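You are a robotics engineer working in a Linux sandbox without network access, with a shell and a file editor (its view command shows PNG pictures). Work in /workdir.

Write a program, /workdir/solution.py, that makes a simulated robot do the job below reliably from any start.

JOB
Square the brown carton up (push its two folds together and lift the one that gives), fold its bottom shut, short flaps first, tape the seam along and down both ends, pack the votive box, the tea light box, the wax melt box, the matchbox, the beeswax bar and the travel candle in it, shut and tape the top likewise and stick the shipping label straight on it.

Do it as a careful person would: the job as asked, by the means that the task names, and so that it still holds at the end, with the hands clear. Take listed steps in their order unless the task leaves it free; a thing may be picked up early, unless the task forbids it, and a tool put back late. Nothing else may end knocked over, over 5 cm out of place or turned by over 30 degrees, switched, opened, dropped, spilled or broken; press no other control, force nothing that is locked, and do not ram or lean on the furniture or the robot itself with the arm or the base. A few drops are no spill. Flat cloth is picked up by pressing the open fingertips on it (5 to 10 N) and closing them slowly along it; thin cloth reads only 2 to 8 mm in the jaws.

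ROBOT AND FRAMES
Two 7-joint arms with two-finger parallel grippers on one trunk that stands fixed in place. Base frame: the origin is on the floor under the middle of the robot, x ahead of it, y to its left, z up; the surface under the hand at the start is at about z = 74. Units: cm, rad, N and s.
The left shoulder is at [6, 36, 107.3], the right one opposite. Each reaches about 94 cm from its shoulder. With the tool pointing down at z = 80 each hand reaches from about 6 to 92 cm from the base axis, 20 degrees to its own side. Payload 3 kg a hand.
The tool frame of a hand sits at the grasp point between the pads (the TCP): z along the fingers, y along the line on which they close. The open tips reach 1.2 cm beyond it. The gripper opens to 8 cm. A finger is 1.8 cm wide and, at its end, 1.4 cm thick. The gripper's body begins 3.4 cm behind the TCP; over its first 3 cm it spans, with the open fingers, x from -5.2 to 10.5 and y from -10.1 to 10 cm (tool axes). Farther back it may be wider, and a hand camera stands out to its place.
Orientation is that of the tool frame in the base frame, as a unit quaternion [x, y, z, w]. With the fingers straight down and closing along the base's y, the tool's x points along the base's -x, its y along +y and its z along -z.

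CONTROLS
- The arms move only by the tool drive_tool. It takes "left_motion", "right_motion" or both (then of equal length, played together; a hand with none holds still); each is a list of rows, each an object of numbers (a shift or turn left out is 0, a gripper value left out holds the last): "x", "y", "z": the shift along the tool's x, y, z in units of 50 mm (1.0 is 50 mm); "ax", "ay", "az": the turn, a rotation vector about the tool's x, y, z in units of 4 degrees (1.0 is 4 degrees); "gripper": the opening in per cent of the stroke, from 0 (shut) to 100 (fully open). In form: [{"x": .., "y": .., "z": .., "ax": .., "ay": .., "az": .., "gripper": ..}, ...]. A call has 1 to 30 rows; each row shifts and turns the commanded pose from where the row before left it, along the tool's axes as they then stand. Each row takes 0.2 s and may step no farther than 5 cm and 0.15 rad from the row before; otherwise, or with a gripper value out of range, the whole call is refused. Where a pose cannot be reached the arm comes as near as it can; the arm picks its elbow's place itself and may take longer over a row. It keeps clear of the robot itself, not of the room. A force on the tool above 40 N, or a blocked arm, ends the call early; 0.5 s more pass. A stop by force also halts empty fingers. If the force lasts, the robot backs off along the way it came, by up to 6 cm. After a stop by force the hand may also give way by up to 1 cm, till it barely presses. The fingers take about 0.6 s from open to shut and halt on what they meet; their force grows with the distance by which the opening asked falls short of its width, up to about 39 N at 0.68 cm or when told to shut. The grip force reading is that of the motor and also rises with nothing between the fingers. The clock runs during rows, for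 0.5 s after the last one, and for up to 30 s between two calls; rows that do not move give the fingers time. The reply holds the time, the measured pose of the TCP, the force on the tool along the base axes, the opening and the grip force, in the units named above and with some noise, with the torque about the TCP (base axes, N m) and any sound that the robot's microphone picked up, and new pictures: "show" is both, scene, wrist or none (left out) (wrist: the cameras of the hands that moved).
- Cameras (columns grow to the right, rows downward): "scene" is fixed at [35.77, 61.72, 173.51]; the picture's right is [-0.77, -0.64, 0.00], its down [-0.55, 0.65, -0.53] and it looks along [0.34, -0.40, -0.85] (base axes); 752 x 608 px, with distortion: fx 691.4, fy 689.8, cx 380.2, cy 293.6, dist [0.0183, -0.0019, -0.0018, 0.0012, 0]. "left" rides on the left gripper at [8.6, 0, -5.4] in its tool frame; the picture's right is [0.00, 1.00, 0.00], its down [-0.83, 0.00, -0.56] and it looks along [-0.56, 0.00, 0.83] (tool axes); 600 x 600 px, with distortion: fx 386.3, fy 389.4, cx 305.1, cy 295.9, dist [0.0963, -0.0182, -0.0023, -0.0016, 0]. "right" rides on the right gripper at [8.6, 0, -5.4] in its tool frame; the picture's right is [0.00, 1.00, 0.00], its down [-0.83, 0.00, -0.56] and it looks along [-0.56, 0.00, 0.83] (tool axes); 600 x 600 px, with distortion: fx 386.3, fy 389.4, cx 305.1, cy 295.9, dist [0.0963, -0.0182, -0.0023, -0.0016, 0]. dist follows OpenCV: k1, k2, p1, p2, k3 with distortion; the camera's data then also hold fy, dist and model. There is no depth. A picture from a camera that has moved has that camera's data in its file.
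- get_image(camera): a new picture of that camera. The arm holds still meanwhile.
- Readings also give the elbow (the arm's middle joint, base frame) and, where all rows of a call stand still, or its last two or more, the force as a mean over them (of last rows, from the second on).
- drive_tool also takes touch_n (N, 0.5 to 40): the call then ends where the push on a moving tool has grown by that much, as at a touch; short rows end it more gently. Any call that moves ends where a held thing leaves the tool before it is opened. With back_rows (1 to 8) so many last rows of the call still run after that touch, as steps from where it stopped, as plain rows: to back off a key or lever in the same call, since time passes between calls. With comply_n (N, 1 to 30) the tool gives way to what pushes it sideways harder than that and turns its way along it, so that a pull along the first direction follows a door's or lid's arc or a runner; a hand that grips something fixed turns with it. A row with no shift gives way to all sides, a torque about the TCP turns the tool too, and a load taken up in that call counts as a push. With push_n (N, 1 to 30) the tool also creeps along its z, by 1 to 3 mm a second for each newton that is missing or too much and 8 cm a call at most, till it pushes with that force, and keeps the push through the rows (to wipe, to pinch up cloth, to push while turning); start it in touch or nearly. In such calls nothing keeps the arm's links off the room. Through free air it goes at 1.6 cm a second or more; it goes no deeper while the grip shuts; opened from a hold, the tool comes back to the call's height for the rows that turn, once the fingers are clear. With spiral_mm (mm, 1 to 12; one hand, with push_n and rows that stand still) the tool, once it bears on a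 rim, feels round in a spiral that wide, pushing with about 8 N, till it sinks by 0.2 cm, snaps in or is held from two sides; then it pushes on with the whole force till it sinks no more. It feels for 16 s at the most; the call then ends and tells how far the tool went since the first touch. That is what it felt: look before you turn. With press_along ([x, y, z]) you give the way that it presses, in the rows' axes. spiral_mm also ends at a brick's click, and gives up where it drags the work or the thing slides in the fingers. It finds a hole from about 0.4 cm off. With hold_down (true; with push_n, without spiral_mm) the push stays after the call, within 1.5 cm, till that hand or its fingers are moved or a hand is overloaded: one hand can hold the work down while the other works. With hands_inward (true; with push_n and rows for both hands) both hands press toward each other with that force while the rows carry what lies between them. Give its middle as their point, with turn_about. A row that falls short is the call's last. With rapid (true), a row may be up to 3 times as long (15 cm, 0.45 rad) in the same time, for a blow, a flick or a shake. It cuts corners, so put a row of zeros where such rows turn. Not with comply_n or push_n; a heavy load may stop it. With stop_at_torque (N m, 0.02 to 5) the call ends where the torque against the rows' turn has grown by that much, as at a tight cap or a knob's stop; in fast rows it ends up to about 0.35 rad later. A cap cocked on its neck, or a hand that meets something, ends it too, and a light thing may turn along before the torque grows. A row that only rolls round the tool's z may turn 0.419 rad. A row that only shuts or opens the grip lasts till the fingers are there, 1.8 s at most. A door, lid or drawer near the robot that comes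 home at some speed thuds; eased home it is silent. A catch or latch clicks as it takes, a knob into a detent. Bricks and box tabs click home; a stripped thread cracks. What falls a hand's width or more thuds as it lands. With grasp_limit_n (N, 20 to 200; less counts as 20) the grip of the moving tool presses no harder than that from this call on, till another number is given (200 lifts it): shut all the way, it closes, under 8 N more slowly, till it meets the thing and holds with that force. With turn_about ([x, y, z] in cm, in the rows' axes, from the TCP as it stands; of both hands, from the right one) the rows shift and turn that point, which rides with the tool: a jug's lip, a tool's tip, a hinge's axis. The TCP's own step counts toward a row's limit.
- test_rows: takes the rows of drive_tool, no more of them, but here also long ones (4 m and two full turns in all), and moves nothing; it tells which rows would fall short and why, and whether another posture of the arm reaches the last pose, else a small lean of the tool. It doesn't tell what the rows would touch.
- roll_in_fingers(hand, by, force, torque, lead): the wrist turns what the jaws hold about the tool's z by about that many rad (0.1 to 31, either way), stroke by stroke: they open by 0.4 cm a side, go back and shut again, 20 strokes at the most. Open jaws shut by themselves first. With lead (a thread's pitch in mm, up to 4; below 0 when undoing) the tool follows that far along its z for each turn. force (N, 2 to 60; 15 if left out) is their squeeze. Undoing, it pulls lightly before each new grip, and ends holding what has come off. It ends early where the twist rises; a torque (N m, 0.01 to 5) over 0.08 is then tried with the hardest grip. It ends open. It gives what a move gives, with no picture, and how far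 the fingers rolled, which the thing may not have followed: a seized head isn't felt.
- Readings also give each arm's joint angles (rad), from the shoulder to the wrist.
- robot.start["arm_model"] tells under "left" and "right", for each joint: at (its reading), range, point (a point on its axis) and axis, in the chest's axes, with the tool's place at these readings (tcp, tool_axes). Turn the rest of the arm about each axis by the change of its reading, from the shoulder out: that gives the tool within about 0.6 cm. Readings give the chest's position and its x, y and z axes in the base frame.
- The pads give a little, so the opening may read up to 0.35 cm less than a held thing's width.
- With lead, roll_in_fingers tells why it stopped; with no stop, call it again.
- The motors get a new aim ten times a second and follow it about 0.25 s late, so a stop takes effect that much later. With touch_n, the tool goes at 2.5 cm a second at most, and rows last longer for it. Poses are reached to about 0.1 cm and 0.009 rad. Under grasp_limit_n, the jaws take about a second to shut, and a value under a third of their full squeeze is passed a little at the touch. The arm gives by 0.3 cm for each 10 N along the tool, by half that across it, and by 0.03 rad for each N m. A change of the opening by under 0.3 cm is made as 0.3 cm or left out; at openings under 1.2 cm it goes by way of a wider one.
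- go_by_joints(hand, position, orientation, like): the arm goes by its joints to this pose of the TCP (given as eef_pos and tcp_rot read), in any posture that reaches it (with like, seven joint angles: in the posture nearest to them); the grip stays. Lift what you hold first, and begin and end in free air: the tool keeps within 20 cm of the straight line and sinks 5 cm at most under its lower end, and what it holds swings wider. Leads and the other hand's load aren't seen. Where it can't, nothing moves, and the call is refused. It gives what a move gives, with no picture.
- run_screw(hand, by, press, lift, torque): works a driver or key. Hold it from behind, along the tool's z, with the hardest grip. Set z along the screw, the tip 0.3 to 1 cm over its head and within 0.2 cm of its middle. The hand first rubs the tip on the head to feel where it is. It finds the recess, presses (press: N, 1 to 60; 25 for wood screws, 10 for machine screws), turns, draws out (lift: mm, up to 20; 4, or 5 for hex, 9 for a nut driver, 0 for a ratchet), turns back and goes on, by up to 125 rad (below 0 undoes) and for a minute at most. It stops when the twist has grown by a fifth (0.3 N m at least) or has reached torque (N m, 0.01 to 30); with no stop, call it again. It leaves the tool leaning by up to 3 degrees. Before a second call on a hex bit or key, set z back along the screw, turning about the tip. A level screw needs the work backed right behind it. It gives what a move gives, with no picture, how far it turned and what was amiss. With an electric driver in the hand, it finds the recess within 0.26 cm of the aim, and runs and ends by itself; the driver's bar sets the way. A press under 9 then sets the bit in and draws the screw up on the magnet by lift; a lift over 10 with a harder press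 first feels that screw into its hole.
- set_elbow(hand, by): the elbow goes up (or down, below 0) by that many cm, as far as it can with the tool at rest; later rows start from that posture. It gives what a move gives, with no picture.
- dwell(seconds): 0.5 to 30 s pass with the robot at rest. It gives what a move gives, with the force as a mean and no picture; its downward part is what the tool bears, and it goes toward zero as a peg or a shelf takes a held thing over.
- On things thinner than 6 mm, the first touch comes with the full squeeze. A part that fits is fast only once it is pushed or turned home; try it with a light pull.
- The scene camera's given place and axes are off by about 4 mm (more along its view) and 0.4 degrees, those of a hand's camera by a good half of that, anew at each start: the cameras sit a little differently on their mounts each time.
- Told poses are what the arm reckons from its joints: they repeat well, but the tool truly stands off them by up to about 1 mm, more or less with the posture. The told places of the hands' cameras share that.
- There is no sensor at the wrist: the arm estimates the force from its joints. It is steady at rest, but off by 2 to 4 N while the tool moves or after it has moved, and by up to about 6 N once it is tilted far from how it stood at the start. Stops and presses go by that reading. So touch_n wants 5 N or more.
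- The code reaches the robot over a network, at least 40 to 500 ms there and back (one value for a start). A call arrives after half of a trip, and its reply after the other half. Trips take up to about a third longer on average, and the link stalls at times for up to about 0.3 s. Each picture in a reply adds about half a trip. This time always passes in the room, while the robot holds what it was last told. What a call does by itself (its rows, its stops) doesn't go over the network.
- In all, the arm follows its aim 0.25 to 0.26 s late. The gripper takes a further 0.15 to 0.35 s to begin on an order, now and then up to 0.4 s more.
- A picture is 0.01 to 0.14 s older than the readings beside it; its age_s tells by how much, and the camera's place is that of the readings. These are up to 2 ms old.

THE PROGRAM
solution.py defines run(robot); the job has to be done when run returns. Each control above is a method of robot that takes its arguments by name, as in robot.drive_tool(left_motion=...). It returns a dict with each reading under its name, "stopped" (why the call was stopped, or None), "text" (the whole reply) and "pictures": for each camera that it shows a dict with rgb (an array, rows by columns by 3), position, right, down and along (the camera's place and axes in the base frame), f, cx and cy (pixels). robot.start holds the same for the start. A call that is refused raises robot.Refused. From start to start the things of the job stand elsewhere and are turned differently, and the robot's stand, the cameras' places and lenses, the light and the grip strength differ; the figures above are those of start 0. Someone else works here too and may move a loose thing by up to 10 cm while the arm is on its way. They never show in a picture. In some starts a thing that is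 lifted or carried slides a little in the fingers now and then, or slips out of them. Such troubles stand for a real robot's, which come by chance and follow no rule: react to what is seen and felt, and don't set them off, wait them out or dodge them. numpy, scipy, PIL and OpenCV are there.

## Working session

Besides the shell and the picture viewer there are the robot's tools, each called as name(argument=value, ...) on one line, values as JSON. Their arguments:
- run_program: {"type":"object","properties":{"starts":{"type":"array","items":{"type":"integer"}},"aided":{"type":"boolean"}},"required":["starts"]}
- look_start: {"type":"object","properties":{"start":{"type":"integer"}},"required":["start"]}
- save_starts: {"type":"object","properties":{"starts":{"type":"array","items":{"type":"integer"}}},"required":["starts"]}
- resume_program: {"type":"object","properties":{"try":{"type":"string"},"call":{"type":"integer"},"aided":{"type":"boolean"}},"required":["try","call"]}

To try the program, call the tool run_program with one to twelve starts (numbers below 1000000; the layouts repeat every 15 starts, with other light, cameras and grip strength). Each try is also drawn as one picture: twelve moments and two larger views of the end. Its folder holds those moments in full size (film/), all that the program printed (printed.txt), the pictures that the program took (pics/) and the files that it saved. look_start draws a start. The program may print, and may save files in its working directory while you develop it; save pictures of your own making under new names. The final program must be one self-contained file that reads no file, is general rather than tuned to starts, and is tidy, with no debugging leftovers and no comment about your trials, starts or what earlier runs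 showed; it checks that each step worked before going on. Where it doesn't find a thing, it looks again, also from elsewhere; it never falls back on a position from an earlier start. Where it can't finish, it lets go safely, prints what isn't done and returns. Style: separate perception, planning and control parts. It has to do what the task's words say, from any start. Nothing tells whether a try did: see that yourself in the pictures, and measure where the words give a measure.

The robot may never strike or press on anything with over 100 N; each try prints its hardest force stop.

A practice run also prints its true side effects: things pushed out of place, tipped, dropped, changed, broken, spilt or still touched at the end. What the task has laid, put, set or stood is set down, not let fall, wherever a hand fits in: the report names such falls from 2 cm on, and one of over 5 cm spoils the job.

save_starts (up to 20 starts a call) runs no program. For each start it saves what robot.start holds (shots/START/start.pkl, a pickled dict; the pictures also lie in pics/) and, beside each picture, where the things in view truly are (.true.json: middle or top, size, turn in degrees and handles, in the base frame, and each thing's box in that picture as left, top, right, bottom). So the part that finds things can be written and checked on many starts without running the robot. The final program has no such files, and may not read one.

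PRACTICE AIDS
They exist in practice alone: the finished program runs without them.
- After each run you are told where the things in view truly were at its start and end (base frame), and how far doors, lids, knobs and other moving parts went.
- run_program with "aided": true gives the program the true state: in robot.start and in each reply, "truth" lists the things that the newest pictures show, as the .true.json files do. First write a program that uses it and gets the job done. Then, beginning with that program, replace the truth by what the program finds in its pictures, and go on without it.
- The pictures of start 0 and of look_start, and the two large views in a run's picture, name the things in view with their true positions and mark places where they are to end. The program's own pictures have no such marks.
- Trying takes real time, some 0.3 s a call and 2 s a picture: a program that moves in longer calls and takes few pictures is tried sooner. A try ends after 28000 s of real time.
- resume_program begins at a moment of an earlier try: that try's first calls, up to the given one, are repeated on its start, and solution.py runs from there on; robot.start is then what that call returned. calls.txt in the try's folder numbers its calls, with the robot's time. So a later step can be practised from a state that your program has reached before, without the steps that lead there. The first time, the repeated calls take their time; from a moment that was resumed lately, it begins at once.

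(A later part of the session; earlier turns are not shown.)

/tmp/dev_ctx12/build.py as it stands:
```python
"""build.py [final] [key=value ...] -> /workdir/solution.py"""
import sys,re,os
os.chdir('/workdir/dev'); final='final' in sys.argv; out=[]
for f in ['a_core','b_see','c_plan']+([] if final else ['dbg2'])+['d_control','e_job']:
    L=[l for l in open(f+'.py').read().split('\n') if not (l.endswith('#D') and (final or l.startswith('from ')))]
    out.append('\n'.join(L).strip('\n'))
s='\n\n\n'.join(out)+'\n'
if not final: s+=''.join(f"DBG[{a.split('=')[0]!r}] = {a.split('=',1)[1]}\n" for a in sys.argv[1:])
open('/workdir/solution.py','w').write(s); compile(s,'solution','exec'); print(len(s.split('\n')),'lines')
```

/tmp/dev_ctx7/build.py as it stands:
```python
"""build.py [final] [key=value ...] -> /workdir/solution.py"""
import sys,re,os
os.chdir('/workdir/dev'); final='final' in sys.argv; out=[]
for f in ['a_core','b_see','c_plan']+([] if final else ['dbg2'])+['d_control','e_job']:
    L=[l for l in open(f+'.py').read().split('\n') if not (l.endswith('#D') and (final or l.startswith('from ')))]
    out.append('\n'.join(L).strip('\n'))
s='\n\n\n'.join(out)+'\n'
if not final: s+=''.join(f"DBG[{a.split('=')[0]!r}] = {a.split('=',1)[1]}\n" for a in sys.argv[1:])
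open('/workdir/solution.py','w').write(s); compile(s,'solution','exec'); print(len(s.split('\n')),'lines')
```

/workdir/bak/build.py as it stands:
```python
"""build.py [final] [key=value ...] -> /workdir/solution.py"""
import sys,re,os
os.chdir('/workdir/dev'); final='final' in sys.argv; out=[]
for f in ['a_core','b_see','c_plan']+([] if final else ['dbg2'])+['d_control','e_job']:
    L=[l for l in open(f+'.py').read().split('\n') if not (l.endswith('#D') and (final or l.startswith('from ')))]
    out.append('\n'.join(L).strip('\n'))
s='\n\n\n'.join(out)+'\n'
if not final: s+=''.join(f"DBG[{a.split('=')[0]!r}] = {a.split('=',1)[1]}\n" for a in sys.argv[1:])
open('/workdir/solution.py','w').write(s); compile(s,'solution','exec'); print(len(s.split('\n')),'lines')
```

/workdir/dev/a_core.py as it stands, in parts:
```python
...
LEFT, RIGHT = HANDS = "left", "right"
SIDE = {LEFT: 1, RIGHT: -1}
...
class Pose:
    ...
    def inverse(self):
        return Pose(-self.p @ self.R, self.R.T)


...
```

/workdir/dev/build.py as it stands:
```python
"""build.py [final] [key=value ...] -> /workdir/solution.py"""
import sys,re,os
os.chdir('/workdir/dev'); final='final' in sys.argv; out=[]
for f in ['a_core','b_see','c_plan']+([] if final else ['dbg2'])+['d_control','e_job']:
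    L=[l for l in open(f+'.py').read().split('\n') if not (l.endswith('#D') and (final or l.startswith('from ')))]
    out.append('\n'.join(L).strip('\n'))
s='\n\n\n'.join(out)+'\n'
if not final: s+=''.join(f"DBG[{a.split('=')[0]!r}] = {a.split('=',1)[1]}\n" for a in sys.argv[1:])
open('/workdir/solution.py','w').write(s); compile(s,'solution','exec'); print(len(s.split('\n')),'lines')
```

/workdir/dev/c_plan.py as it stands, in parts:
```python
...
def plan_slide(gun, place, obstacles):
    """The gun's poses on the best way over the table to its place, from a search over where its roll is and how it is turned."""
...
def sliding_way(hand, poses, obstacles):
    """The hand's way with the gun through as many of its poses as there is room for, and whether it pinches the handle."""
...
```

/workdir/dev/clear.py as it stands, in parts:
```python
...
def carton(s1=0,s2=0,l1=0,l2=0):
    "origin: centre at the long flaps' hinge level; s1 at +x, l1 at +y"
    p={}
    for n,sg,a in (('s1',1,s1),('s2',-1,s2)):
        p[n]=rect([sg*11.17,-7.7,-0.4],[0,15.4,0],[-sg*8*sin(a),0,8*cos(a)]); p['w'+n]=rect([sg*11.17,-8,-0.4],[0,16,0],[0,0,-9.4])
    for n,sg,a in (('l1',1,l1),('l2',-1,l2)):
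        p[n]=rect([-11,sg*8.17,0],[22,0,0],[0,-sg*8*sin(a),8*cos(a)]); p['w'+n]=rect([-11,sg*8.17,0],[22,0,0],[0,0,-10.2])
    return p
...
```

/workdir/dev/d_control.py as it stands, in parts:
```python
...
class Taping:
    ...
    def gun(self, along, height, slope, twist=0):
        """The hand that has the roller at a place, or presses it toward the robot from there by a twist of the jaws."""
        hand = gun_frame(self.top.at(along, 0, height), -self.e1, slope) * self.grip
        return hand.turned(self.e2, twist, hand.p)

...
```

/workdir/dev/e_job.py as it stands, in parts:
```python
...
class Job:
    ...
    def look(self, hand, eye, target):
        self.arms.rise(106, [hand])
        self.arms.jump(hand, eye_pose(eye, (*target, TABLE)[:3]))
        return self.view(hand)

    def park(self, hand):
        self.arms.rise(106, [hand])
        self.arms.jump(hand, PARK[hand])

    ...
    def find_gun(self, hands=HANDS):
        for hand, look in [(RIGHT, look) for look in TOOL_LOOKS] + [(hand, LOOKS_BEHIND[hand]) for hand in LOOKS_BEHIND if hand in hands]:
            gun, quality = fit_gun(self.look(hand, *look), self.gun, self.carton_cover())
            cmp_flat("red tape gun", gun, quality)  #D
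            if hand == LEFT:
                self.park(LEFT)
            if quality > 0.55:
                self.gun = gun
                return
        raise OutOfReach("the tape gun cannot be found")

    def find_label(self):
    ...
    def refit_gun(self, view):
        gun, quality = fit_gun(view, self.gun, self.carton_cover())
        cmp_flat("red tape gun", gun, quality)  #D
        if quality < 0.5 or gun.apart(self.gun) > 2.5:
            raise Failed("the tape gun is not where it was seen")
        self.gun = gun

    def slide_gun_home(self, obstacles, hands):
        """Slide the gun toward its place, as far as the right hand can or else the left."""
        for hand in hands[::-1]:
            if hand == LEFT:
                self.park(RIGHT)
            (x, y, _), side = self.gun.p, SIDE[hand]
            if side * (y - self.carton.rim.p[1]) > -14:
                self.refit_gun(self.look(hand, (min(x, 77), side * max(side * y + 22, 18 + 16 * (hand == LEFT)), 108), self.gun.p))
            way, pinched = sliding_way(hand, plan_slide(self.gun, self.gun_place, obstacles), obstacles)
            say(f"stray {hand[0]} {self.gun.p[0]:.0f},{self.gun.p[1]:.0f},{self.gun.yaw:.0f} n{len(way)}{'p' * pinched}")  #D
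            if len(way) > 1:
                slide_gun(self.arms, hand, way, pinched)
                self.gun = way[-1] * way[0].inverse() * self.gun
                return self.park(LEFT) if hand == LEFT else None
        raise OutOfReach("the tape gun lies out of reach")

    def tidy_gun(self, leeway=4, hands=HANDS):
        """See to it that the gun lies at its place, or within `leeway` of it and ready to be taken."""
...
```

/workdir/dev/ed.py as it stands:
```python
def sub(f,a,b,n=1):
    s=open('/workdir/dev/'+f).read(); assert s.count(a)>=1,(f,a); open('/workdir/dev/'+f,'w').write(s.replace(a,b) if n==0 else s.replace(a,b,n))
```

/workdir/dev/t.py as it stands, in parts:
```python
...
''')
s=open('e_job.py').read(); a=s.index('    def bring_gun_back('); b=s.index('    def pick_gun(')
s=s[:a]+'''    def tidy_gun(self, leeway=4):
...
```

```bash
cd /workdir/dev; cat > p_.py <<'EOF'
from ed import sub
sub('e_job.py', '''            if hand == LEFT:
                self.park(RIGHT)
            (x, y, _), side = self.gun.p, SIDE[hand]
            if side * (y - self.carton.rim.p[1]) > -14:
                self.refit_gun(self.look(hand, (min(x, 77), side * max(side * y + 22, 18 + 16 * (hand == LEFT)), 108), self.gun.p))
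            way, pinched = sliding_way(hand, plan_slide(self.gun, self.gun_place, obstacles), obstacles)
''', '''            x, y, _ = self.gun.p
            if hand == LEFT:
                self.park(RIGHT)
            if SIDE[hand] * (self.carton.rim.p[1] - y) < 14:
                eye = (min(x, 77), max(y + 22, 34) if hand == LEFT else min(y - 22, -18), 108)
                self.refit_gun(self.look(hand, eye, self.gun.p))
            way, pinched = sliding_way(hand, plan_slide(self.gun, self.gun_place, obstacles), obstacles)
''')
sub('e_job.py', '''                self.gun = way[-1] * way[0].inverse() * self.gun
                return self.park(LEFT) if hand == LEFT else None
''', '''                self.gun = way[-1] * way[0].inverse() * self.gun
                if hand == LEFT:
                    self.park(LEFT)
                return
''')
EOF
python p_.py; sed -n 205,270p c_plan.py; sed -n 385,570p d_control.py
```

```text
    for share in np.linspace(0, 1, 10):
        camera = unit(flat.R[:, 0] + share * (raised[:, 0] - flat.R[:, 0]))
        fingers = flat.R[:, 2] + min(1.5 * share, 1) * (raised[:, 2] - flat.R[:, 2])
        hand = Pose(flat.p - min(2 * share, 1) * drawn_in, tool_axes(fingers - camera * (camera @ fingers), camera))
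        way.append(carried_low(hand.shifted(max(right_end(flat) - right_end(hand), 0) * Y), grip, clearance))
    return way


def beside(top, hand):
    """The hand moved sideways till the gun in it is clear of the carton's right wall."""
    return hand.shifted(min(-15 - top.local(hand.p)[1], 0) * top.R[:, 1])


def plan_slide(gun, place, obstacles):
    """The gun's poses on the best way over the table to its place, from a search over where its roll is and how it is turned."""
    home, spacing = np.array([22, 14, 25]), np.array([1.5, 1.5, 8.0])
    goal = np.r_[place.at(*GUN_HUB)[:2], place.yaw]
    nodes = goal + (np.moveaxis(np.indices((34, 50, 51)), 0, -1) - home) * spacing
    spots, outline = nodes[:, :, 0, :2], np.unique(np.round((cloud(GUN_PARTS) - GUN_HUB)[:, :2] / 1.5), axis=0) * 1.5
    tree = cKDTree(np.unique(np.round(obstacles[obstacles[:, 2] < GUN_LEVEL + 3, :2]), axis=0))
    rubbing = [1.5 - np.minimum(tree.query(spots[:, :, None] + outline @ rot(Z, -yaw)[:2, :2], distance_upper_bound=1.5)[0], 1.5)
               for yaw in nodes[0, 0, :, 2]]
    astray = np.maximum(TABLE_EDGE + 6 - spots[..., 0], np.linalg.norm(spots - SHOULDER[RIGHT][:2], axis=2) - 80)
    cost = 3 * np.stack([part.sum(axis=2) for part in rubbing], axis=2) + 10 * np.maximum(astray, 0)[..., None]
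    moves = np.moveaxis(np.indices((3, 3, 3)), 0, -1) - 1
    lengths, remaining = np.linalg.norm(moves, axis=3), np.full(cost.shape, 1e9)
    remaining[tuple(home)] = 0
    for _ in range(100):
        remaining = np.minimum(remaining, grey_erosion(remaining, structure=-lengths, mode="nearest") + cost)
    off = np.r_[gun.at(*GUN_HUB)[:2] - goal[:2], wrap(gun.yaw - place.yaw)]
    node, poses = np.clip(home + np.round(off / spacing).astype(int), 0, np.subtract(cost.shape, 1)), [gun]
    while remaining[tuple(node)] > 0 and len(poses) < 100:
        around = np.clip(node + moves.reshape(-1, 3), 0, np.subtract(cost.shape, 1))
        node = around[np.argmin(remaining[tuple(around.T)] + 0.99 * lengths.ravel())]
        x, y, yaw = nodes[tuple(node)]
        poses.append(Pose.placing(GUN_HUB, [x, y, GUN_LEVEL + GUN_HUB[2]], rot(Z, yaw)))
    return poses


def gun_holds():
    """The hand's holds on the lying gun, in the gun's frame and plainest first: pressed on its roll, or else pinching its handle."""
    for tilt, off, jaw in ((0, 0, 6), (10, 0, 6), (11, 3.6, 3.5), (23, 3.6, 3.5), (35, 3.6, 3.5)):
        for side, turn in itertools.product((1, -1), range(0, 360, 15)):
            tip = GUN_HUB + side * off * heading(turn) + 0.9 * sin(tilt) * Z
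            yield Pose.placing([0, 0, TIP], tip, rot(Z, turn) @ rot(Y, side * tilt) @ DOWN, jaw), False
    for roll, pitch, along, turn in itertools.product((0, 11, -11, 22, -22), (0, -15, 15, -30, 30), (-13, -10, -7), (0, 180)):
        pinch = Pose([along, -1.7, 0.3], rot(X, roll) @ rot(Y, pitch) @ rot(Z, turn) @ DOWN, 5)
        if hand_gap(pinch, pinch.jaw, cloud(GUN_PARTS[1:])) > 0.3:
            yield pinch, True


def sliding_way(hand, poses, obstacles):
    """The hand's way with the gun through as many of its poses as there is room for, and whether it pinches the handle."""
    best = [], False
    for hold, pinched in gun_holds():
        way = list(itertools.takewhile(lambda pose: judge_grip(pose, obstacles, hand) > 0, (gun * hold for gun in poses)))
        best = max(best, (way, pinched), key=lambda choice: len(choice[0]) * (0.7 if choice[1] else 1))
    return best


def plan_station(gun, obstacles):
    """Where the carton is to stand: within reach of both arms, clear of the goods and of the hand that takes the gun."""
    def merit(spot):
        walls, flared = (cloud(StandingCarton(True, *spot, 0, 90, 0, flap, 0, flap).parts()) for flap in (0, -100))
        reach = spare_reach(RIGHT, gun_frame([spot[0] + LONG / 2 + 4, spot[1], TABLE + 5], -X, 87) * GUN_GRASP)
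        return (min(gap(walls, obstacles), hand_gap(gun_grasp(gun), 6, walls), 4) + min(gap(flared, obstacles), 5) / 3
        self.arms, self.top, self.grip, self.handle, self.attached = arms, top, GUN_GRASP, arms.jaw(RIGHT), False
        self.e1, self.e2, self.free, self.snaps = top.R[:, 0], top.R[:, 1], 0.0, 0

    def gun(self, along, height, slope, twist=0):
        """The hand that has the roller at a place, or presses it toward the robot from there by a twist of the jaws."""
        hand = gun_frame(self.top.at(along, 0, height), -self.e1, slope) * self.grip
        return hand.turned(self.e2, twist, hand.p)

    def roller(self):
        return self.top.local((self.arms.pose(RIGHT) * self.grip.inverse()).p)

    def twisting(self):
        """The torque with which the far wall pushes the roller back."""
        return self.free - self.arms.torque(RIGHT) @ self.e2

    def roll(self, *stations, **options):
        """Take the roller through places as for `gun`; gives whether tape paid out on the way."""
        self.arms.move(RIGHT, *[self.gun(*station) for station in stations], **options)
        return self.listen(*stations[-1][3:])

    def listen(self, twist=0):
        tlog(self, "")  #D
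        sounds = [sound for sound in self.arms.heard() if sound in ("rip", "snap")]
        self.attached = sounds[-1] == "rip" if sounds else self.attached
        self.snaps += sounds.count("snap")
        if abs(self.arms.jaw(RIGHT) - self.handle) > 0.3 + twist / 20:
            raise Failed("the gun has turned in the fingers")
        return "rip" in sounds

    def approach(self):
        """Raise the gun about its heavy head, which would sag in the fingers if lifted level, and carry it low to the far wall."""
        arms, start = self.arms, self.gun(*self.START)
        low = carried_low(Pose(start.p - 4 * self.e2, rot(self.e1, -40) @ start.R), self.grip, 1.0)
        leaning = Pose(start.p - 4 * self.e2 - 5 * Z, low.R)
        arms.move(RIGHT, *gun_turn(arms.aim[RIGHT], low.R, self.grip, 0.3), step=2.5, turn=5)
        arms.travel({RIGHT: [beside(self.top, low), low, leaning, start]}, step=3.5)

    def allow_for(self, slide):
        """Go on with the gun as it now sits in the fingers, unless that is too far off."""
        if abs(slide[0]) > 1.5 or abs(slide[3]) > 10:
            raise Failed("the gun has slid in the fingers")
        if abs(slide[0]) > 0.5 or abs(slide[3]) > 2.5:
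            self.grip = gun_grip(slide)
            self.arms.travel({RIGHT: [self.gun(*self.START)]}, step=1.5)

    def finish(self):
        """Lay the rest of the strip; gives whether it is all in one piece."""
        self.along_seam()
        self.down_near_wall()
        whole = not self.snaps
        self.cut()
        return whole

    def up_far_wall(self):
        arms, wall, low = self.arms, self.END + ROLLER_RADIUS, -self.TAIL - 0.2
        self.roll((wall + 1.2, low, 87), step=0.7)
        self.free = arms.torque(RIGHT) @ self.e2
        for along in sweep(wall + 1.2, wall - 2.4, 0.3):
            if self.roll((along, low, 87)) or self.twisting() > 0.3:
                break
        else:
            raise Failed("the roller does not meet the far wall")
        say("|touch")  #D
        # Jaws bear more the farther they are twisted on the handle, which makes up for a weak grip.
        along, least = along - 1.0, np.clip(1.1 * (30 - arms.grip_force(RIGHT)), 0, 12)
        for twist in (least, least + 2, least + 4):
            self.roll((along, low + 0.3 + (twist - least) / 12, 87, twist), step=0.3, turn=1.5)
            if self.attached:
                break
        self.roll((along, low + 1.2, 87, twist), step=0.4)
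        self.snaps = 0
        if not self.roll((along, -0.7, 87, twist), (along, -0.1, 87), (along, ROLLER_RADIUS + 0.8, 87), step=0.5, turn=2):
            raise Failed("no tape was laid on the far wall")

    def over_far_corner(self):
        """Set the roller on the top, and give where. The gun may have slid and turned in the jaws on its way up the wall."""
        for clearance, landing in zip((0.8, 1.6, 2.4, 3.2, 4.0), self.END - np.array([1.0, 1.6, 2.2, 2.6, 3.0])):
            self.arms.move(RIGHT, *[self.gun(along, ROLLER_RADIUS + clearance, 87) for along in (self.roller()[0], landing + 0.2)], step=0.4)
            say(f"c{self.twisting():.1f}", end=" ")  #D
            if self.twisting() < 0.45:
                self.arms.follow({RIGHT: [self.gun(landing, ROLLER_RADIUS - 0.3, 87)]}, step=0.3, touch_n=12)
                self.listen()
                if self.twisting() < 0.55:
                    return landing
        raise Failed("the roller is caught on the far corner")

    def along_seam(self):
        say("|top")  #D
        landing = self.over_far_corner()
        for along in landing - np.arange(0.3, 1.2, 0.2):
            height = self.roller()[2]
            self.roll((along, height - 0.3, 87), step=0.6)
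            if self.roller()[2] > height - 0.15:
                break
        for along, slope in ((along - 0.8, 88), (5, 95)):
            self.roll((along, self.roller()[2] - 0.3, slope), step=0.6)
        # The roller now bears on the top, whose height is known: that tells where the handle really sits in the jaws.
        self.grip = self.grip.shifted((ROLLER_RADIUS - 0.05 - self.roller()[2]) * X)
        hold_left_flap(self.arms, self.top)
        height = ROLLER_RADIUS - 0.4
        if not self.roll((0, height, 80), (-5, height, 80), (1 - self.END, height, 70), step=0.6):
            raise Failed("no tape was laid along the seam")

    def down_near_wall(self):
        say("|near")  #D
        arms, clear, height = self.arms, -self.END - ROLLER_RADIUS - 1.0, ROLLER_RADIUS - 0.2
        self.roll((-self.END - 0.4, height, 68), (clear, height, 65), step=0.4)
        self.roll(*[(clear, 0.2, slope) for slope in sweep(65, 0, 5)], (clear, -0.5, 0))
        for firmer in (0.15, 0.45, 0.75):
            free = arms.force(RIGHT) @ self.e1  #D
            arms.follow({RIGHT: [self.gun(clear + 2.6, -1.5, 0)]}, step=0.12, touch_n=9)
            self.listen()
            say(f"P{free - arms.force(RIGHT) @ self.e1:.0f}", end=" ")  #D
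            if self.roller()[2] > -0.3:
                raise Failed("the roller is caught on the near corner")
            pressed = arms.aim[RIGHT].shifted(firmer * self.e1)
            arms.move(RIGHT, pressed.shifted(-0.4 * Z), pressed.shifted((-self.TAIL - self.roller()[2]) * Z), step=0.5)
            say(f"P{free - arms.force(RIGHT) @ self.e1:.0f}", end=" ")  #D
            if self.listen():
                return
            self.roll((clear, -self.TAIL, 0), (clear, -0.5, 0), step=1)
        raise Failed("no tape was laid on the near wall")

    def cut(self):
        """Tip the gun about its roller till the blade crosses the taut tape."""
        say("|cut")  #D
        arms = self.arms
        axle = (arms.aim[RIGHT] * self.grip.inverse()).p
        for turn in (30, 10, 10, 5, 5, 5, 5, 5):
            if not self.attached:
                break
            arms.move(RIGHT, *[arms.aim[RIGHT].turned(self.e2, angle, axle).shifted(-angle / 200 * Z) for angle in sweep(0, turn, 3)])
            self.listen()
        if self.attached:
            raise Failed("the tape was not cut")
        arms.shift(RIGHT, -4 * self.e1, step=0.8)
        arms.forget_aim(RIGHT)


def take_gun(arms, grasp):
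    arms.move(RIGHT, grasp.shifted(4 * Z), grasp.shifted(2 * Z), step=1.5)
    arms.ease(RIGHT, grasp, 0.35)
    arms.set_jaw(RIGHT, 0)
    if not 1.7 < arms.jaw(RIGHT) < 2.7:
        raise Failed("the fingers did not close on the gun's handle")


def return_gun(arms, place, grip, top):
    """Carry the gun round the right side of the carton to just over its place: low, and leaning to the side that it lies on."""
    hand = arms.aim[RIGHT].shifted(Z)
    clear = beside(top, hand.turned(top.R[:, 0], min(math.degrees(math.asin(-hand.R[2, 2])) - 45, 0), hand.p))
    way = gun_turn(gun_grasp(place, grip), clear.R, grip, 2)
    arms.travel({RIGHT: [clear, carried_low(between(clear, way[-1], 0.4), grip, 2), *way[::-1]]}, step=3.5, turn=6)


def slide_gun(arms, hand, way, pinched):
    """Take the gun along over the table, by its handle or with the open fingertips pressed on its roll."""
    arms.swing({hand: [within_reach(hand, way[0].shifted(height * Z), spare) for height, spare in ((26, 1.5), (14, 0.5), (4, 0))]})
    arms.follow({hand: [way[0] if pinched else way[0].shifted(-0.5 * Z)]}, step=0.3, touch_n=9)
    if arms.pose(hand).p[2] > way[0].p[2] + 1:
        raise Failed("the fingers did not come down on the gun as it seemed to lie")
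    if pinched:
        arms.set_jaw(hand, 0)
        arms.move(hand, *[pose.opened(None) for pose in way[1:]], step=0.8, turn=3)
        arms.set_jaw(hand, way[0].jaw)
    else:
        arms.press(hand, [arms.aim[hand]] * 8, 20, -Z)
        for first in range(1, len(way), 9):
            arms.press(hand, [pose.at_height(arms.aim[hand].p[2]) for pose in way[first:first + 9]], 20, -Z, step=0.8, turn=3)
    arms.move(hand, within_reach(hand, arms.aim[hand].shifted(7 * Z), 0), step=1.5)


def lay_gun_down(arms, grasp):
    arms.move(RIGHT, grasp.shifted(2.5 * Z), step=1)
    arms.follow({RIGHT: [grasp.shifted(-0.3 * Z)]}, step=0.3, touch_n=10)
    say(f"gun{arms.pose(RIGHT).p[2] - grasp.p[2]:.1f}")  #D
    arms.set_jaw(RIGHT, 6)
    arms.shift(RIGHT, 8 * Z)


def turn_over(arms, carton, station, confirm):
    """Clamp the long walls and roll the carton onto its taped bottom.

    Fingertips hold only where they lie nearly flat on the wall; a hand that is pitched down more merely backs it.
    """
    depth, half = 8.4, SHORT / 2 + CARD
```

```bash
cd /workdir/dev; python build.py; timeout 500 ./rp mock.py 3 2>&1 | tail -15; cat x_drop2.py; cat lg; cat ends.py
```

```text
2396 lines
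The carton is packed, taped and labelled.
555 calls 1073 s
real_approach=Taping.approach
def run(robot):
    rng=np.random.default_rng(int(abs(robot.start['left_eef_pos'][0]*1000+robot.start['right_eef_pos'][1]*77)))
    job=Job(robot); f=float(rng.choice([0.6,0.8,1.0,1.0])); upright=rng.random()<0.45
    def approach(self):
        arms, start = self.arms, self.gun(*self.START)
        low = carried_low(Pose(start.p - 4 * self.e2, rot(self.e1, -40) @ start.R), self.grip, 1.0)
        arms.move(RIGHT, *gun_turn(arms.aim[RIGHT], low.R, self.grip, 0.3), step=2.5, turn=5)
        arms.move(RIGHT,beside(self.top, low), low, between(low,start,f),step=2.5,turn=5)
        say(f"\nDROP {f} up{upright} {arms.aim[RIGHT].p.round()}")
        arms.set_jaw(RIGHT,3.2); arms.call('dwell',seconds=2)
        arms.move(RIGHT,arms.aim[RIGHT].backed(6).opened(8)); job.look(RIGHT,(80,-14,112),(82,8)); 
        T=DBG['shots'][-1].get('red tape gun'); say(str(T and {k:T[k] for k in T if k in('centre','yaw','tilt','axes')}))
        stage(job,'shut and tape the top' if upright else 'shut and tape the bottom')
        raise SystemExit
    steps=[job.survey,job.square,job.stand]+([job.seal,job.turn_upright] if upright else [])
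    try:
        for s in steps: job.persist(s)
        Taping.approach=approach; job.shut(); job.start_tape()
    except SystemExit: pass
    except Failed as why: say('F '+str(why)[:60])
#!/bin/bash
# lg RUN : compact logs
cd /workdir/runs; for d in $1*; do echo "== $d"; sed -E 's/ [0-9.-]+,[0-9.-]+T[0-9.-]+F[0-9-]+[rs]*//g; s/C[0-9]+ [0-9,-]+ s(8[6-9]|2); //g; s/\|touch; \|top; \|near; \|cut; /TAPED /; s/ \(the readings[^;]*;[^;]*//; s/; the commanded[^;]*//; s/the force on the tool passed its limit at/F/g; s/(tea|vot|tra|wax|mat|bee|gun)-?0\.[0-5]; //g; s/ label F[^;]*;//' $d/log.txt | tr '\n' ' ' | cut -c1-1800; echo; done
"""ends.py RUN: for each start, the last view into the packed carton and the last views of the shut one"""
import sys,glob,json,cv2,numpy as np
tiles=[]
for d in sorted(glob.glob(f'/workdir/runs/{sys.argv[1]}*'),key=lambda d:int(d.split('start')[1])):
    P=[(f[:-5]+'.png',json.load(open(f))) for f in sorted(glob.glob(d+'/pics/*.json')) if not f.endswith('.true.json')]
    L=[f for f,j in P if 'left' in f]; R=[f for f,j in P if 'right' in f]
    inside=[f for f,j in P if 'left' in f and abs(j['position'][0]-62)<4 and 8<j['position'][1]<26 and 101<j['position'][2]<109.5]
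    row=[cv2.imread(f) for f in ((inside or L)[-1],L[-1],R[-2])]
    row=[row[0][0:480,60:540],row[1][20:380,120:480],row[2][20:380,120:480]]
    t=np.hstack([cv2.resize(i,(270,270),interpolation=cv2.INTER_AREA) for i in row]); cv2.putText(t,d.split('start')[1],(4,22),0,0.8,(255,255,0),2); tiles.append(t)
tiles+=[tiles[0]*0]*(len(tiles)%2)
cv2.imwrite('m.png',np.vstack([np.hstack(tiles[i:i+2]) for i in range(0,len(tiles),2)]))
```

```bash
cd /workdir/dev; python build.py
```

```text
2396 lines
```

run_program(starts=[89,90,91,92,93,94], aided=true)

```text
start 89: the program ran to its end; ended at 1136 s after 609 calls; force stops 0; side effects: none; picture: runs/100_start89/film.png
truly, at the start (base frame, cm): brown carton middle [70.4, 6.1, 74.2], turned -95.0 degrees; votive box middle [92.9, 16.5, 76.1], turned -93.0 degrees; brown carton inside top [65.9, 6.5, 82.3], turned -95.0 degrees; tea light box middle [68.1, 43.5, 75.7], turned 138.0 degrees; wax melt box middle [92.8, 27.8, 75.4], turned -163.0 degrees; matchbox middle [72.8, 24.3, 74.9], turned 97.0 degrees; beeswax bar middle [58.6, 44.9, 75.1], turned 101.0 degrees; travel candle middle [79.0, 42.9, 75.8], turned -14.0 degrees; shipping label middle [69.6, -45.0, 81.5], turned -87.0 degrees; brown carton right bottom flap middle [60.0, -12.0, 74.5], turned to -0.0 degrees (shut 90.0, open 0.0); brown carton back bottom flap middle [59.8, -9.0, 75.1], turned to 0.0 degrees (shut 90.0, open 0.0); brown carton back wall middle [68.9, -9.8, 75.1], turned to 178.0 degrees (shut 90.0, open 0.0); red tape gun middle [73.7, -29.1, 76.9], turned 4.0 degrees; brown carton back top flap middle [78.0, -10.6, 75.1], turned to 0.0 degrees (shut 90.0, open 0.0); label feeder middle [72.2, -44.9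, 77.7], turned -87.0 degrees; brown carton front bottom flap middle [61.3, 7.0, 74.2], turned to 0.0 degrees (shut 90.0, open 0.0)
truly, at the end (base frame, cm): brown carton middle [62.0, 15.0, 79.2], turned -3.0 degrees; shipping label middle [62.1, 3.2, 84.5], turned -92.0 degrees; brown carton left top flap middle [54.7, 7.3, 83.9], turned to 90.0 degrees (shut 90.0, open 0.0); brown carton front top flap middle [61.7, 11.0, 84.3], turned to 90.3 degrees (shut 90.0, open 0.0); brown carton left wall middle [50.6, 7.4, 79.2], turned to 88.2 degrees (shut 90.0, open 0.0); brown carton back top flap middle [61.8, 2.7, 84.3], turned to 90.1 degrees (shut 90.0, open 0.0); brown carton right top flap middle [68.9, 6.4, 83.9], turned to 90.0 degrees (shut 90.0, open 0.0); brown carton front bottom flap middle [61.7, 11.0, 74.2], turned to 90.0 degrees (shut 90.0, open 0.0); brown carton back wall middle [61.6, -1.3, 79.2], turned to 91.8 degrees (shut 90.0, open 0.0); brown carton right wall middle [73.0, 6.3, 79.2], turned to 88.2 degrees (shut 90.0, open 0.0); brown carton back bottom flap middle [61.8, 2.7, 74.2], turned to 90.0 degrees (shut 90.0, open 0.0); label feeder middle [72.7, -44.8, 77.7], turned -87.0 degrees
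truly, parts that move: brown carton right bottom flap turns from 90 (shut) to 0 (open) degrees: -0 at the start, -0 to 120.2 on the way, 89.7 at the end; brown carton back bottom flap turns from 90 (shut) to 0 (open) degrees: 0 at the start, -3 to 90.3 on the way, 90 at the end; brown carton back wall turns from 90 (shut) to 0 (open) degrees: 178 at the start, 45 to 178 on the way, 91.8 at the end; brown carton back top flap turns from 90 (shut) to 0 (open) degrees: 0 at the start, -90.6 to 90.3 on the way, 90.1 at the end; brown carton front bottom flap turns from 90 (shut) to 0 (open) degrees: 0 at the start, -1.5 to 90.3 on the way, 90 at the end; brown carton left bottom flap turns from 90 (shut) to 0 (open) degrees: 0 at the start, 0 to 119.7 on the way, 89.7 at the end; brown carton right wall turns from 90 (shut) to 0 (open) degrees: 2 at the start, 2 to 135 on the way, 88.2 at the end; brown carton right top flap turns from 90 (shut) to 0 (open) degrees: -0 at the start, -0 to 125.7 on the way, 90 at the end
Trying again: stopped in row 4 (left hand): the held thing left the tool; the commanded pose is now the measured one
Trying again: stopped in row 8 (left hand): the force on the tool changed by as much as was asked; the commanded pose now lies on the row's line, as far along as the tool got
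The carton is packed, taped and labelled.

start 90: the program ran to its end; ended at 1012 s after 519 calls; force stops 0; side effects: none; picture: runs/100_start90/film.png
truly, at the start (base frame, cm): brown carton middle [65.7, 14.7, 74.2], turned -67.0 degrees; votive box middle [60.0, 33.2, 76.1], turned 134.0 degrees; brown carton inside top [61.6, 12.9, 82.3], turned -67.0 degrees; tea light box middle [83.7, 56.4, 75.7], turned -113.0 degrees; wax melt box middle [70.6, 45.7, 75.4], turned 22.0 degrees; matchbox middle [72.3, 35.0, 74.9], turned -101.0 degrees; beeswax bar middle [84.7, 29.0, 75.1], turned 24.0 degrees; travel candle middle [54.7, 49.6, 75.8], turned 47.0 degrees; shipping label middle [84.8, -36.6, 81.5], turned -86.0 degrees; brown carton back bottom flap middle [63.5, -3.6, 75.1], turned to 0.0 degrees (shut 90.0, open 0.0); brown carton front bottom flap middle [57.3, 11.1, 74.2], turned to 0.0 degrees (shut 90.0, open 0.0); brown carton back wall middle [72.0, 0.0, 75.1], turned to 178.0 degrees (shut 90.0, open 0.0); brown carton left bottom flap middle [56.5, 14.0, 74.8], turned to 0.0 degrees (shut 90.0, open 0.0); brown carton left wall middle [64.5, 17.4, 74.8], turned to 2.0 degrees (shut 90.0, open 0.0); brown carton back top flap middle [80.4, 3.5, 75.1], turned to 0.0 degrees (shut 90.0, open 0.0); brown carton front top flap middle [74.1, 18.2, 74.2], turned to 0.0 degrees (shut 90.0, open 0.0)
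truly, at the end (base frame, cm): brown carton middle [63.5, 16.2, 79.2], turned -2.0 degrees; shipping label middle [63.5, 5.4, 84.5], turned -91.0 degrees; brown carton left top flap middle [56.3, 8.3, 83.9], turned to 90.0 degrees (shut 90.0, open 0.0); brown carton front top flap middle [63.4, 12.1, 84.3], turned to 90.3 degrees (shut 90.0, open 0.0); brown carton left wall middle [52.2, 8.3, 79.2], turned to 89.2 degrees (shut 90.0, open 0.0); brown carton back top flap middle [63.3, 3.9, 84.3], turned to 90.1 degrees (shut 90.0, open 0.0); brown carton right top flap middle [70.5, 7.7, 83.9], turned to 90.0 degrees (shut 90.0, open 0.0); brown carton front bottom flap middle [63.4, 12.1, 74.2], turned to 90.0 degrees (shut 90.0, open 0.0); brown carton back wall middle [63.2, -0.2, 79.2], turned to 90.8 degrees (shut 90.0, open 0.0); brown carton right wall middle [74.5, 7.6, 79.2], turned to 89.2 degrees (shut 90.0, open 0.0); brown carton back bottom flap middle [63.3, 3.9, 74.2], turned to 90.0 degrees (shut 90.0, open 0.0)
truly, parts that move: brown carton back bottom flap turns from 90 (shut) to 0 (open) degrees: 0 at the start, -2.7 to 90.3 on the way, 90 at the end; brown carton front bottom flap turns from 90 (shut) to 0 (open) degrees: 0 at the start, -1.5 to 90.3 on the way, 90 at the end; brown carton back wall turns from 90 (shut) to 0 (open) degrees: 178 at the start, 45 to 178 on the way, 90.8 at the end; brown carton left bottom flap turns from 90 (shut) to 0 (open) degrees: 0 at the start, 0 to 120.1 on the way, 89.7 at the end; brown carton left wall turns from 90 (shut) to 0 (open) degrees: 2 at the start, 2 to 110.5 on the way, 89.2 at the end; brown carton back top flap turns from 90 (shut) to 0 (open) degrees: 0 at the start, -90.5 to 90.3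 on the way, 90.1 at the end; brown carton front top flap turns from 90 (shut) to 0 (open) degrees: 0 at the start, -90.4 to 90.3 on the way, 90.3 at the end; brown carton left top flap turns from 90 (shut) to 0 (open) degrees: 0 at the start, 0 to 117.9 on the way, 90 at the end
Trying again: the label has stayed on the finger
The carton is packed, taped and labelled.

start 91: the program ran to its end; ended at 992 s after 531 calls; force stops 0; side effects: none; picture: runs/100_start91/film.png
truly, at the start (base frame, cm): brown carton middle [73.0, 18.0, 74.2], turned -90.0 degrees; votive box middle [73.2, 57.1, 76.1], turned 25.0 degrees; brown carton inside top [68.5, 18.0, 82.3], turned -90.0 degrees; tea light box middle [73.5, 46.4, 75.7], turned -29.0 degrees; wax melt box middle [85.4, 47.4, 75.4], turned -173.0 degrees; matchbox middle [67.3, 34.0, 74.9], turned -155.0 degrees; beeswax bar middle [86.1, 36.8, 75.1], turned -153.0 degrees; travel candle middle [65.2, 56.2, 75.8], turned 12.0 degrees; shipping label middle [77.5, -34.0, 81.5], turned -90.0 degrees; brown carton back bottom flap middle [63.9, 2.0, 75.1], turned to 0.0 degrees (shut 90.0, open 0.0); brown carton right bottom flap middle [64.3, -1.0, 74.5], turned to -0.0 degrees (shut 90.0, open 0.0); brown carton left bottom flap middle [64.3, 21.0, 74.8], turned to 0.0 degrees (shut 90.0, open 0.0); brown carton back wall middle [73.0, 2.0, 75.1], turned to 178.0 degrees (shut 90.0, open 0.0); brown carton front bottom flap middle [63.9, 18.0, 74.2], turned to 0.0 degrees (shut 90.0, open 0.0); red tape gun middle [73.9, -19.1, 76.9], turned 10.0 degrees; brown carton left wall middle [73.0, 21.0, 74.8], turned to 2.0 degrees (shut 90.0, open 0.0)
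truly, at the end (base frame, cm): brown carton middle [62.6, 16.6, 79.2], turned 0.0 degrees; shipping label middle [62.6, 5.0, 84.5], turned -90.0 degrees; brown carton left top flap middle [55.7, 8.5, 83.9], turned to 90.0 degrees (shut 90.0, open 0.0); brown carton front top flap middle [62.6, 12.6, 84.3], turned to 90.3 degrees (shut 90.0, open 0.0); brown carton left wall middle [51.7, 8.4, 79.2], turned to 88.5 degrees (shut 90.0, open 0.0); brown carton back top flap middle [63.0, 4.3, 84.3], turned to 90.1 degrees (shut 90.0, open 0.0); brown carton right top flap middle [70.0, 8.4, 83.9], turned to 90.0 degrees (shut 90.0, open 0.0); brown carton front bottom flap middle [62.6, 12.6, 74.2], turned to 90.0 degrees (shut 90.0, open 0.0); brown carton back wall middle [63.1, 0.3, 79.2], turned to 91.5 degrees (shut 90.0, open 0.0); brown carton right wall middle [74.0, 8.5, 79.2], turned to 88.5 degrees (shut 90.0, open 0.0); brown carton back bottom flap middle [63.0, 4.3, 74.2], turned to 90.0 degrees (shut 90.0, open 0.0)
truly, parts that move: brown carton back bottom flap turns from 90 (shut) to 0 (open) degrees: 0 at the start, -2.6 to 90.3 on the way, 90 at the end; brown carton right bottom flap turns from 90 (shut) to 0 (open) degrees: -0 at the start, -0 to 115 on the way, 89.8 at the end; brown carton left bottom flap turns from 90 (shut) to 0 (open) degrees: 0 at the start, 0 to 116.1 on the way, 89.7 at the end; brown carton back wall turns from 90 (shut) to 0 (open) degrees: 178 at the start, 45 to 178 on the way, 91.5 at the end; brown carton front bottom flap turns from 90 (shut) to 0 (open) degrees: 0 at the start, -1.5 to 90.3 on the way, 90 at the end; brown carton left wall turns from 90 (shut) to 0 (open) degrees: 2 at the start, 2 to 109.1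 on the way, 88.5 at the end; brown carton right wall turns from 90 (shut) to 0 (open) degrees: 2 at the start, 2 to 135 on the way, 88.5 at the end; brown carton left top flap turns from 90 (shut) to 0 (open) degrees: 0 at the start, 0 to 116.4 on the way, 90 at the end
Trying again: the goods are not where they were seen
The carton is packed, taped and labelled.

start 92: the program ran to its end; ended at 1104 s after 559 calls; force stops 0; side effects: none; picture: runs/100_start92/film.png
truly, at the start (base frame, cm): brown carton middle [68.4, 16.9, 74.2], turned -76.0 degrees; votive box middle [72.4, 55.6, 76.1], turned 105.0 degrees; brown carton inside top [64.1, 15.8, 82.3], turned -76.0 degrees; tea light box middle [83.7, 33.5, 75.7], turned 95.0 degrees; wax melt box middle [77.0, 46.0, 75.4], turned -102.0 degrees; matchbox middle [86.3, 49.3, 74.9], turned -145.0 degrees; beeswax bar middle [73.1, 35.5, 75.1], turned -20.0 degrees; travel candle middle [59.3, 40.7, 75.8], turned -84.0 degrees; shipping label middle [76.7, -35.9, 81.5], turned -87.0 degrees; brown carton back bottom flap middle [63.4, -0.8, 75.1], turned to 0.0 degrees (shut 90.0, open 0.0); brown carton right bottom flap middle [64.5, -3.7, 74.5], turned to -0.0 degrees (shut 90.0, open 0.0); brown carton back wall middle [72.2, 1.4, 75.1], turned to 178.0 degrees (shut 90.0, open 0.0); brown carton right wall middle [73.0, -1.6, 74.5], turned to 2.0 degrees (shut 90.0, open 0.0); brown carton front bottom flap middle [59.5, 14.7, 74.2], turned to 0.0 degrees (shut 90.0, open 0.0); brown carton left bottom flap middle [59.2, 17.7, 74.8], turned to 0.0 degrees (shut 90.0, open 0.0); red tape gun middle [74.2, -17.2, 76.9], turned 14.0 degrees
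truly, at the end (base frame, cm): brown carton middle [61.4, 17.2, 79.2], turned -1.0 degrees; shipping label middle [61.1, 5.5, 84.5], turned -91.0 degrees; brown carton left top flap middle [54.4, 9.2, 83.9], turned to 90.0 degrees (shut 90.0, open 0.0); brown carton front top flap middle [61.4, 13.1, 84.3], turned to 90.3 degrees (shut 90.0, open 0.0); brown carton left wall middle [50.3, 9.2, 79.2], turned to 88.5 degrees (shut 90.0, open 0.0); brown carton back top flap middle [61.6, 4.9, 84.3], turned to 90.1 degrees (shut 90.0, open 0.0); brown carton right top flap middle [68.6, 8.8, 83.9], turned to 90.0 degrees (shut 90.0, open 0.0); brown carton front bottom flap middle [61.4, 13.1, 74.2], turned to 90.0 degrees (shut 90.0, open 0.0); brown carton back wall middle [61.6, 0.8, 79.2], turned to 91.5 degrees (shut 90.0, open 0.0); brown carton right wall middle [72.7, 8.8, 79.2], turned to 88.5 degrees (shut 90.0, open 0.0); brown carton back bottom flap middle [61.6, 4.9, 74.2], turned to 90.0 degrees (shut 90.0, open 0.0)
truly, parts that move: brown carton back bottom flap turns from 90 (shut) to 0 (open) degrees: 0 at the start, -2.6 to 90.3 on the way, 90 at the end; brown carton right bottom flap turns from 90 (shut) to 0 (open) degrees: -0 at the start, -0 to 115.7 on the way, 89.7 at the end; brown carton back wall turns from 90 (shut) to 0 (open) degrees: 178 at the start, 45 to 178 on the way, 91.5 at the end; brown carton right wall turns from 90 (shut) to 0 (open) degrees: 2 at the start, 2 to 135 on the way, 88.5 at the end; brown carton front bottom flap turns from 90 (shut) to 0 (open) degrees: 0 at the start, -1.5 to 90.3 on the way, 90 at the end; brown carton left bottom flap turns from 90 (shut) to 0 (open) degrees: 0 at the start, 0 to 112.2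 on the way, 89.7 at the end; brown carton left wall turns from 90 (shut) to 0 (open) degrees: 2 at the start, 2 to 135 on the way, 88.5 at the end; brown carton left top flap turns from 90 (shut) to 0 (open) degrees: 0 at the start, 0 to 118.3 on the way, 90 at the end
Trying again: the goods are not where they were seen
The carton is packed, taped and labelled.

start 93: the program ran to its end; ended at 1253 s after 583 calls; force stops 0; side effects: none; picture: runs/100_start93/film.png
truly, at the start (base frame, cm): brown carton middle [71.1, 8.8, 74.2], turned -81.0 degrees; votive box middle [60.5, 31.1, 76.1], turned 55.0 degrees; brown carton inside top [66.7, 8.1, 82.3], turned -81.0 degrees; tea light box middle [79.3, 29.5, 75.7], turned -174.0 degrees; wax melt box middle [82.7, 50.9, 75.4], turned -12.0 degrees; matchbox middle [78.5, 40.7, 74.9], turned 83.0 degrees; beeswax bar middle [89.4, 19.3, 75.1], turned -179.0 degrees; travel candle middle [63.3, 45.2, 75.8], turned -115.0 degrees; shipping label middle [72.3, -44.7, 81.5], turned -94.0 degrees; brown carton left bottom flap middle [62.0, 10.4, 74.8], turned to 0.0 degrees (shut 90.0, open 0.0); brown carton left wall middle [70.6, 11.8, 74.8], turned to 2.0 degrees (shut 90.0, open 0.0); brown carton front bottom flap middle [62.1, 7.3, 74.2], turned to 0.0 degrees (shut 90.0, open 0.0); brown carton back bottom flap middle [64.7, -8.4, 75.1], turned to 0.0 degrees (shut 90.0, open 0.0); brown carton right bottom flap middle [65.6, -11.4, 74.5], turned to -0.0 degrees (shut 90.0, open 0.0); brown carton left top flap middle [79.3, 13.2, 74.8], turned to 0.0 degrees (shut 90.0, open 0.0)
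truly, at the end (base frame, cm): brown carton middle [62.5, 17.0, 79.2], turned 0.0 degrees; shipping label middle [63.4, 5.4, 84.6], turned -89.0 degrees; brown carton left top flap middle [55.7, 8.9, 83.9], turned to 90.0 degrees (shut 90.0, open 0.0); brown carton front top flap middle [62.6, 12.9, 84.3], turned to 90.3 degrees (shut 90.0, open 0.0); brown carton left wall middle [51.7, 8.7, 79.2], turned to 88.1 degrees (shut 90.0, open 0.0); brown carton back top flap middle [63.1, 4.7, 84.3], turned to 90.1 degrees (shut 90.0, open 0.0); brown carton right top flap middle [70.0, 8.7, 83.9], turned to 90.0 degrees (shut 90.0, open 0.0); brown carton front bottom flap middle [62.6, 12.9, 74.2], turned to 90.0 degrees (shut 90.0, open 0.0); brown carton back wall middle [63.2, 0.6, 79.2], turned to 91.9 degrees (shut 90.0, open 0.0); brown carton right wall middle [74.0, 8.8, 79.2], turned to 88.1 degrees (shut 90.0, open 0.0); brown carton back bottom flap middle [63.1, 4.7, 74.2], turned to 90.0 degrees (shut 90.0, open 0.0)
truly, parts that move: brown carton left bottom flap turns from 90 (shut) to 0 (open) degrees: 0 at the start, 0 to 113.3 on the way, 89.7 at the end; brown carton left wall turns from 90 (shut) to 0 (open) degrees: 2 at the start, 2 to 110.7 on the way, 88.1 at the end; brown carton front bottom flap turns from 90 (shut) to 0 (open) degrees: 0 at the start, -1.5 to 90.3 on the way, 90 at the end; brown carton back bottom flap turns from 90 (shut) to 0 (open) degrees: 0 at the start, -3.3 to 90.3 on the way, 90 at the end; brown carton right bottom flap turns from 90 (shut) to 0 (open) degrees: -0 at the start, -0 to 115.3 on the way, 89.7 at the end; brown carton left top flap turns from 90 (shut) to 0 (open) degrees: 0 at the start, 0 to 117.4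 on the way, 90 at the end; brown carton front top flap turns from 90 (shut) to 0 (open) degrees: 0 at the start, -90 to 90.3 on the way, 90.3 at the end; brown carton back top flap turns from 90 (shut) to 0 (open) degrees: 0 at the start, -90.5 to 90.3 on the way, 90.1 at the end
The carton is packed, taped and labelled.

start 94: the program ran to its end; ended at 1071 s after 587 calls; force stops 0; side effects: none; picture: runs/100_start94/film.png
truly, at the start (base frame, cm): brown carton middle [72.3, 7.5, 74.2], turned -97.0 degrees; votive box middle [82.1, 49.9, 76.1], turned 56.0 degrees; brown carton inside top [67.9, 8.1, 82.3], turned -97.0 degrees; tea light box middle [70.1, 39.2, 75.7], turned -96.0 degrees; wax melt box middle [70.7, 26.1, 75.4], turned -119.0 degrees; matchbox middle [92.1, 23.2, 74.9], turned 19.0 degrees; beeswax bar middle [81.2, 24.3, 75.1], turned -156.0 degrees; travel candle middle [61.5, 46.6, 75.8], turned 169.0 degrees; shipping label middle [80.3, -47.3, 81.5], turned -97.0 degrees; brown carton right bottom flap middle [61.3, -10.2, 74.5], turned to -0.0 degrees (shut 90.0, open 0.0); brown carton back bottom flap middle [61.2, -7.2, 75.1], turned to 0.0 degrees (shut 90.0, open 0.0); brown carton back wall middle [70.3, -8.4, 75.1], turned to 178.0 degrees (shut 90.0, open 0.0); red tape gun middle [74.2, -29.4, 76.9], turned -1.0 degrees; brown carton back top flap middle [79.4, -9.5, 75.1], turned to 0.0 degrees (shut 90.0, open 0.0); brown carton left bottom flap middle [64.0, 11.6, 74.8], turned to 0.0 degrees (shut 90.0, open 0.0); brown carton front bottom flap middle [63.3, 8.7, 74.2], turned to 0.0 degrees (shut 90.0, open 0.0)
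truly, at the end (base frame, cm): brown carton middle [63.1, 14.9, 79.2], turned 0.0 degrees; shipping label middle [62.9, 3.0, 84.6], turned -91.0 degrees; brown carton left top flap middle [56.1, 6.9, 83.9], turned to 90.0 degrees (shut 90.0, open 0.0); brown carton front top flap middle [63.1, 10.8, 84.3], turned to 90.3 degrees (shut 90.0, open 0.0); brown carton left wall middle [52.1, 6.8, 79.2], turned to 88.4 degrees (shut 90.0, open 0.0); brown carton back top flap middle [63.4, 2.6, 84.3], turned to 90.1 degrees (shut 90.0, open 0.0); brown carton right top flap middle [70.4, 6.6, 83.9], turned to 90.0 degrees (shut 90.0, open 0.0); brown carton front bottom flap middle [63.1, 10.8, 74.2], turned to 90.0 degrees (shut 90.0, open 0.0); brown carton back wall middle [63.4, -1.5, 79.2], turned to 91.6 degrees (shut 90.0, open 0.0); brown carton right wall middle [74.4, 6.6, 79.2], turned to 88.4 degrees (shut 90.0, open 0.0); brown carton back bottom flap middle [63.4, 2.6, 74.2], turned to 90.0 degrees (shut 90.0, open 0.0)
truly, parts that move: brown carton right bottom flap turns from 90 (shut) to 0 (open) degrees: -0 at the start, -0 to 121 on the way, 89.7 at the end; brown carton back bottom flap turns from 90 (shut) to 0 (open) degrees: 0 at the start, -2.5 to 90.3 on the way, 90 at the end; brown carton back wall turns from 90 (shut) to 0 (open) degrees: 178 at the start, 45 to 178 on the way, 91.6 at the end; brown carton back top flap turns from 90 (shut) to 0 (open) degrees: 0 at the start, -90.2 to 90.3 on the way, 90.1 at the end; brown carton left bottom flap turns from 90 (shut) to 0 (open) degrees: 0 at the start, 0 to 119.6 on the way, 89.7 at the end; brown carton front bottom flap turns from 90 (shut) to 0 (open) degrees: 0 at the start, -1.5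 to 90.3 on the way, 90 at the end; brown carton left wall turns from 90 (shut) to 0 (open) degrees: 2 at the start, 2 to 108.7 on the way, 88.4 at the end; brown carton right wall turns from 90 (shut) to 0 (open) degrees: 2 at the start, 2 to 135 on the way, 88.4 at the end
The carton is packed, taped and labelled.
```

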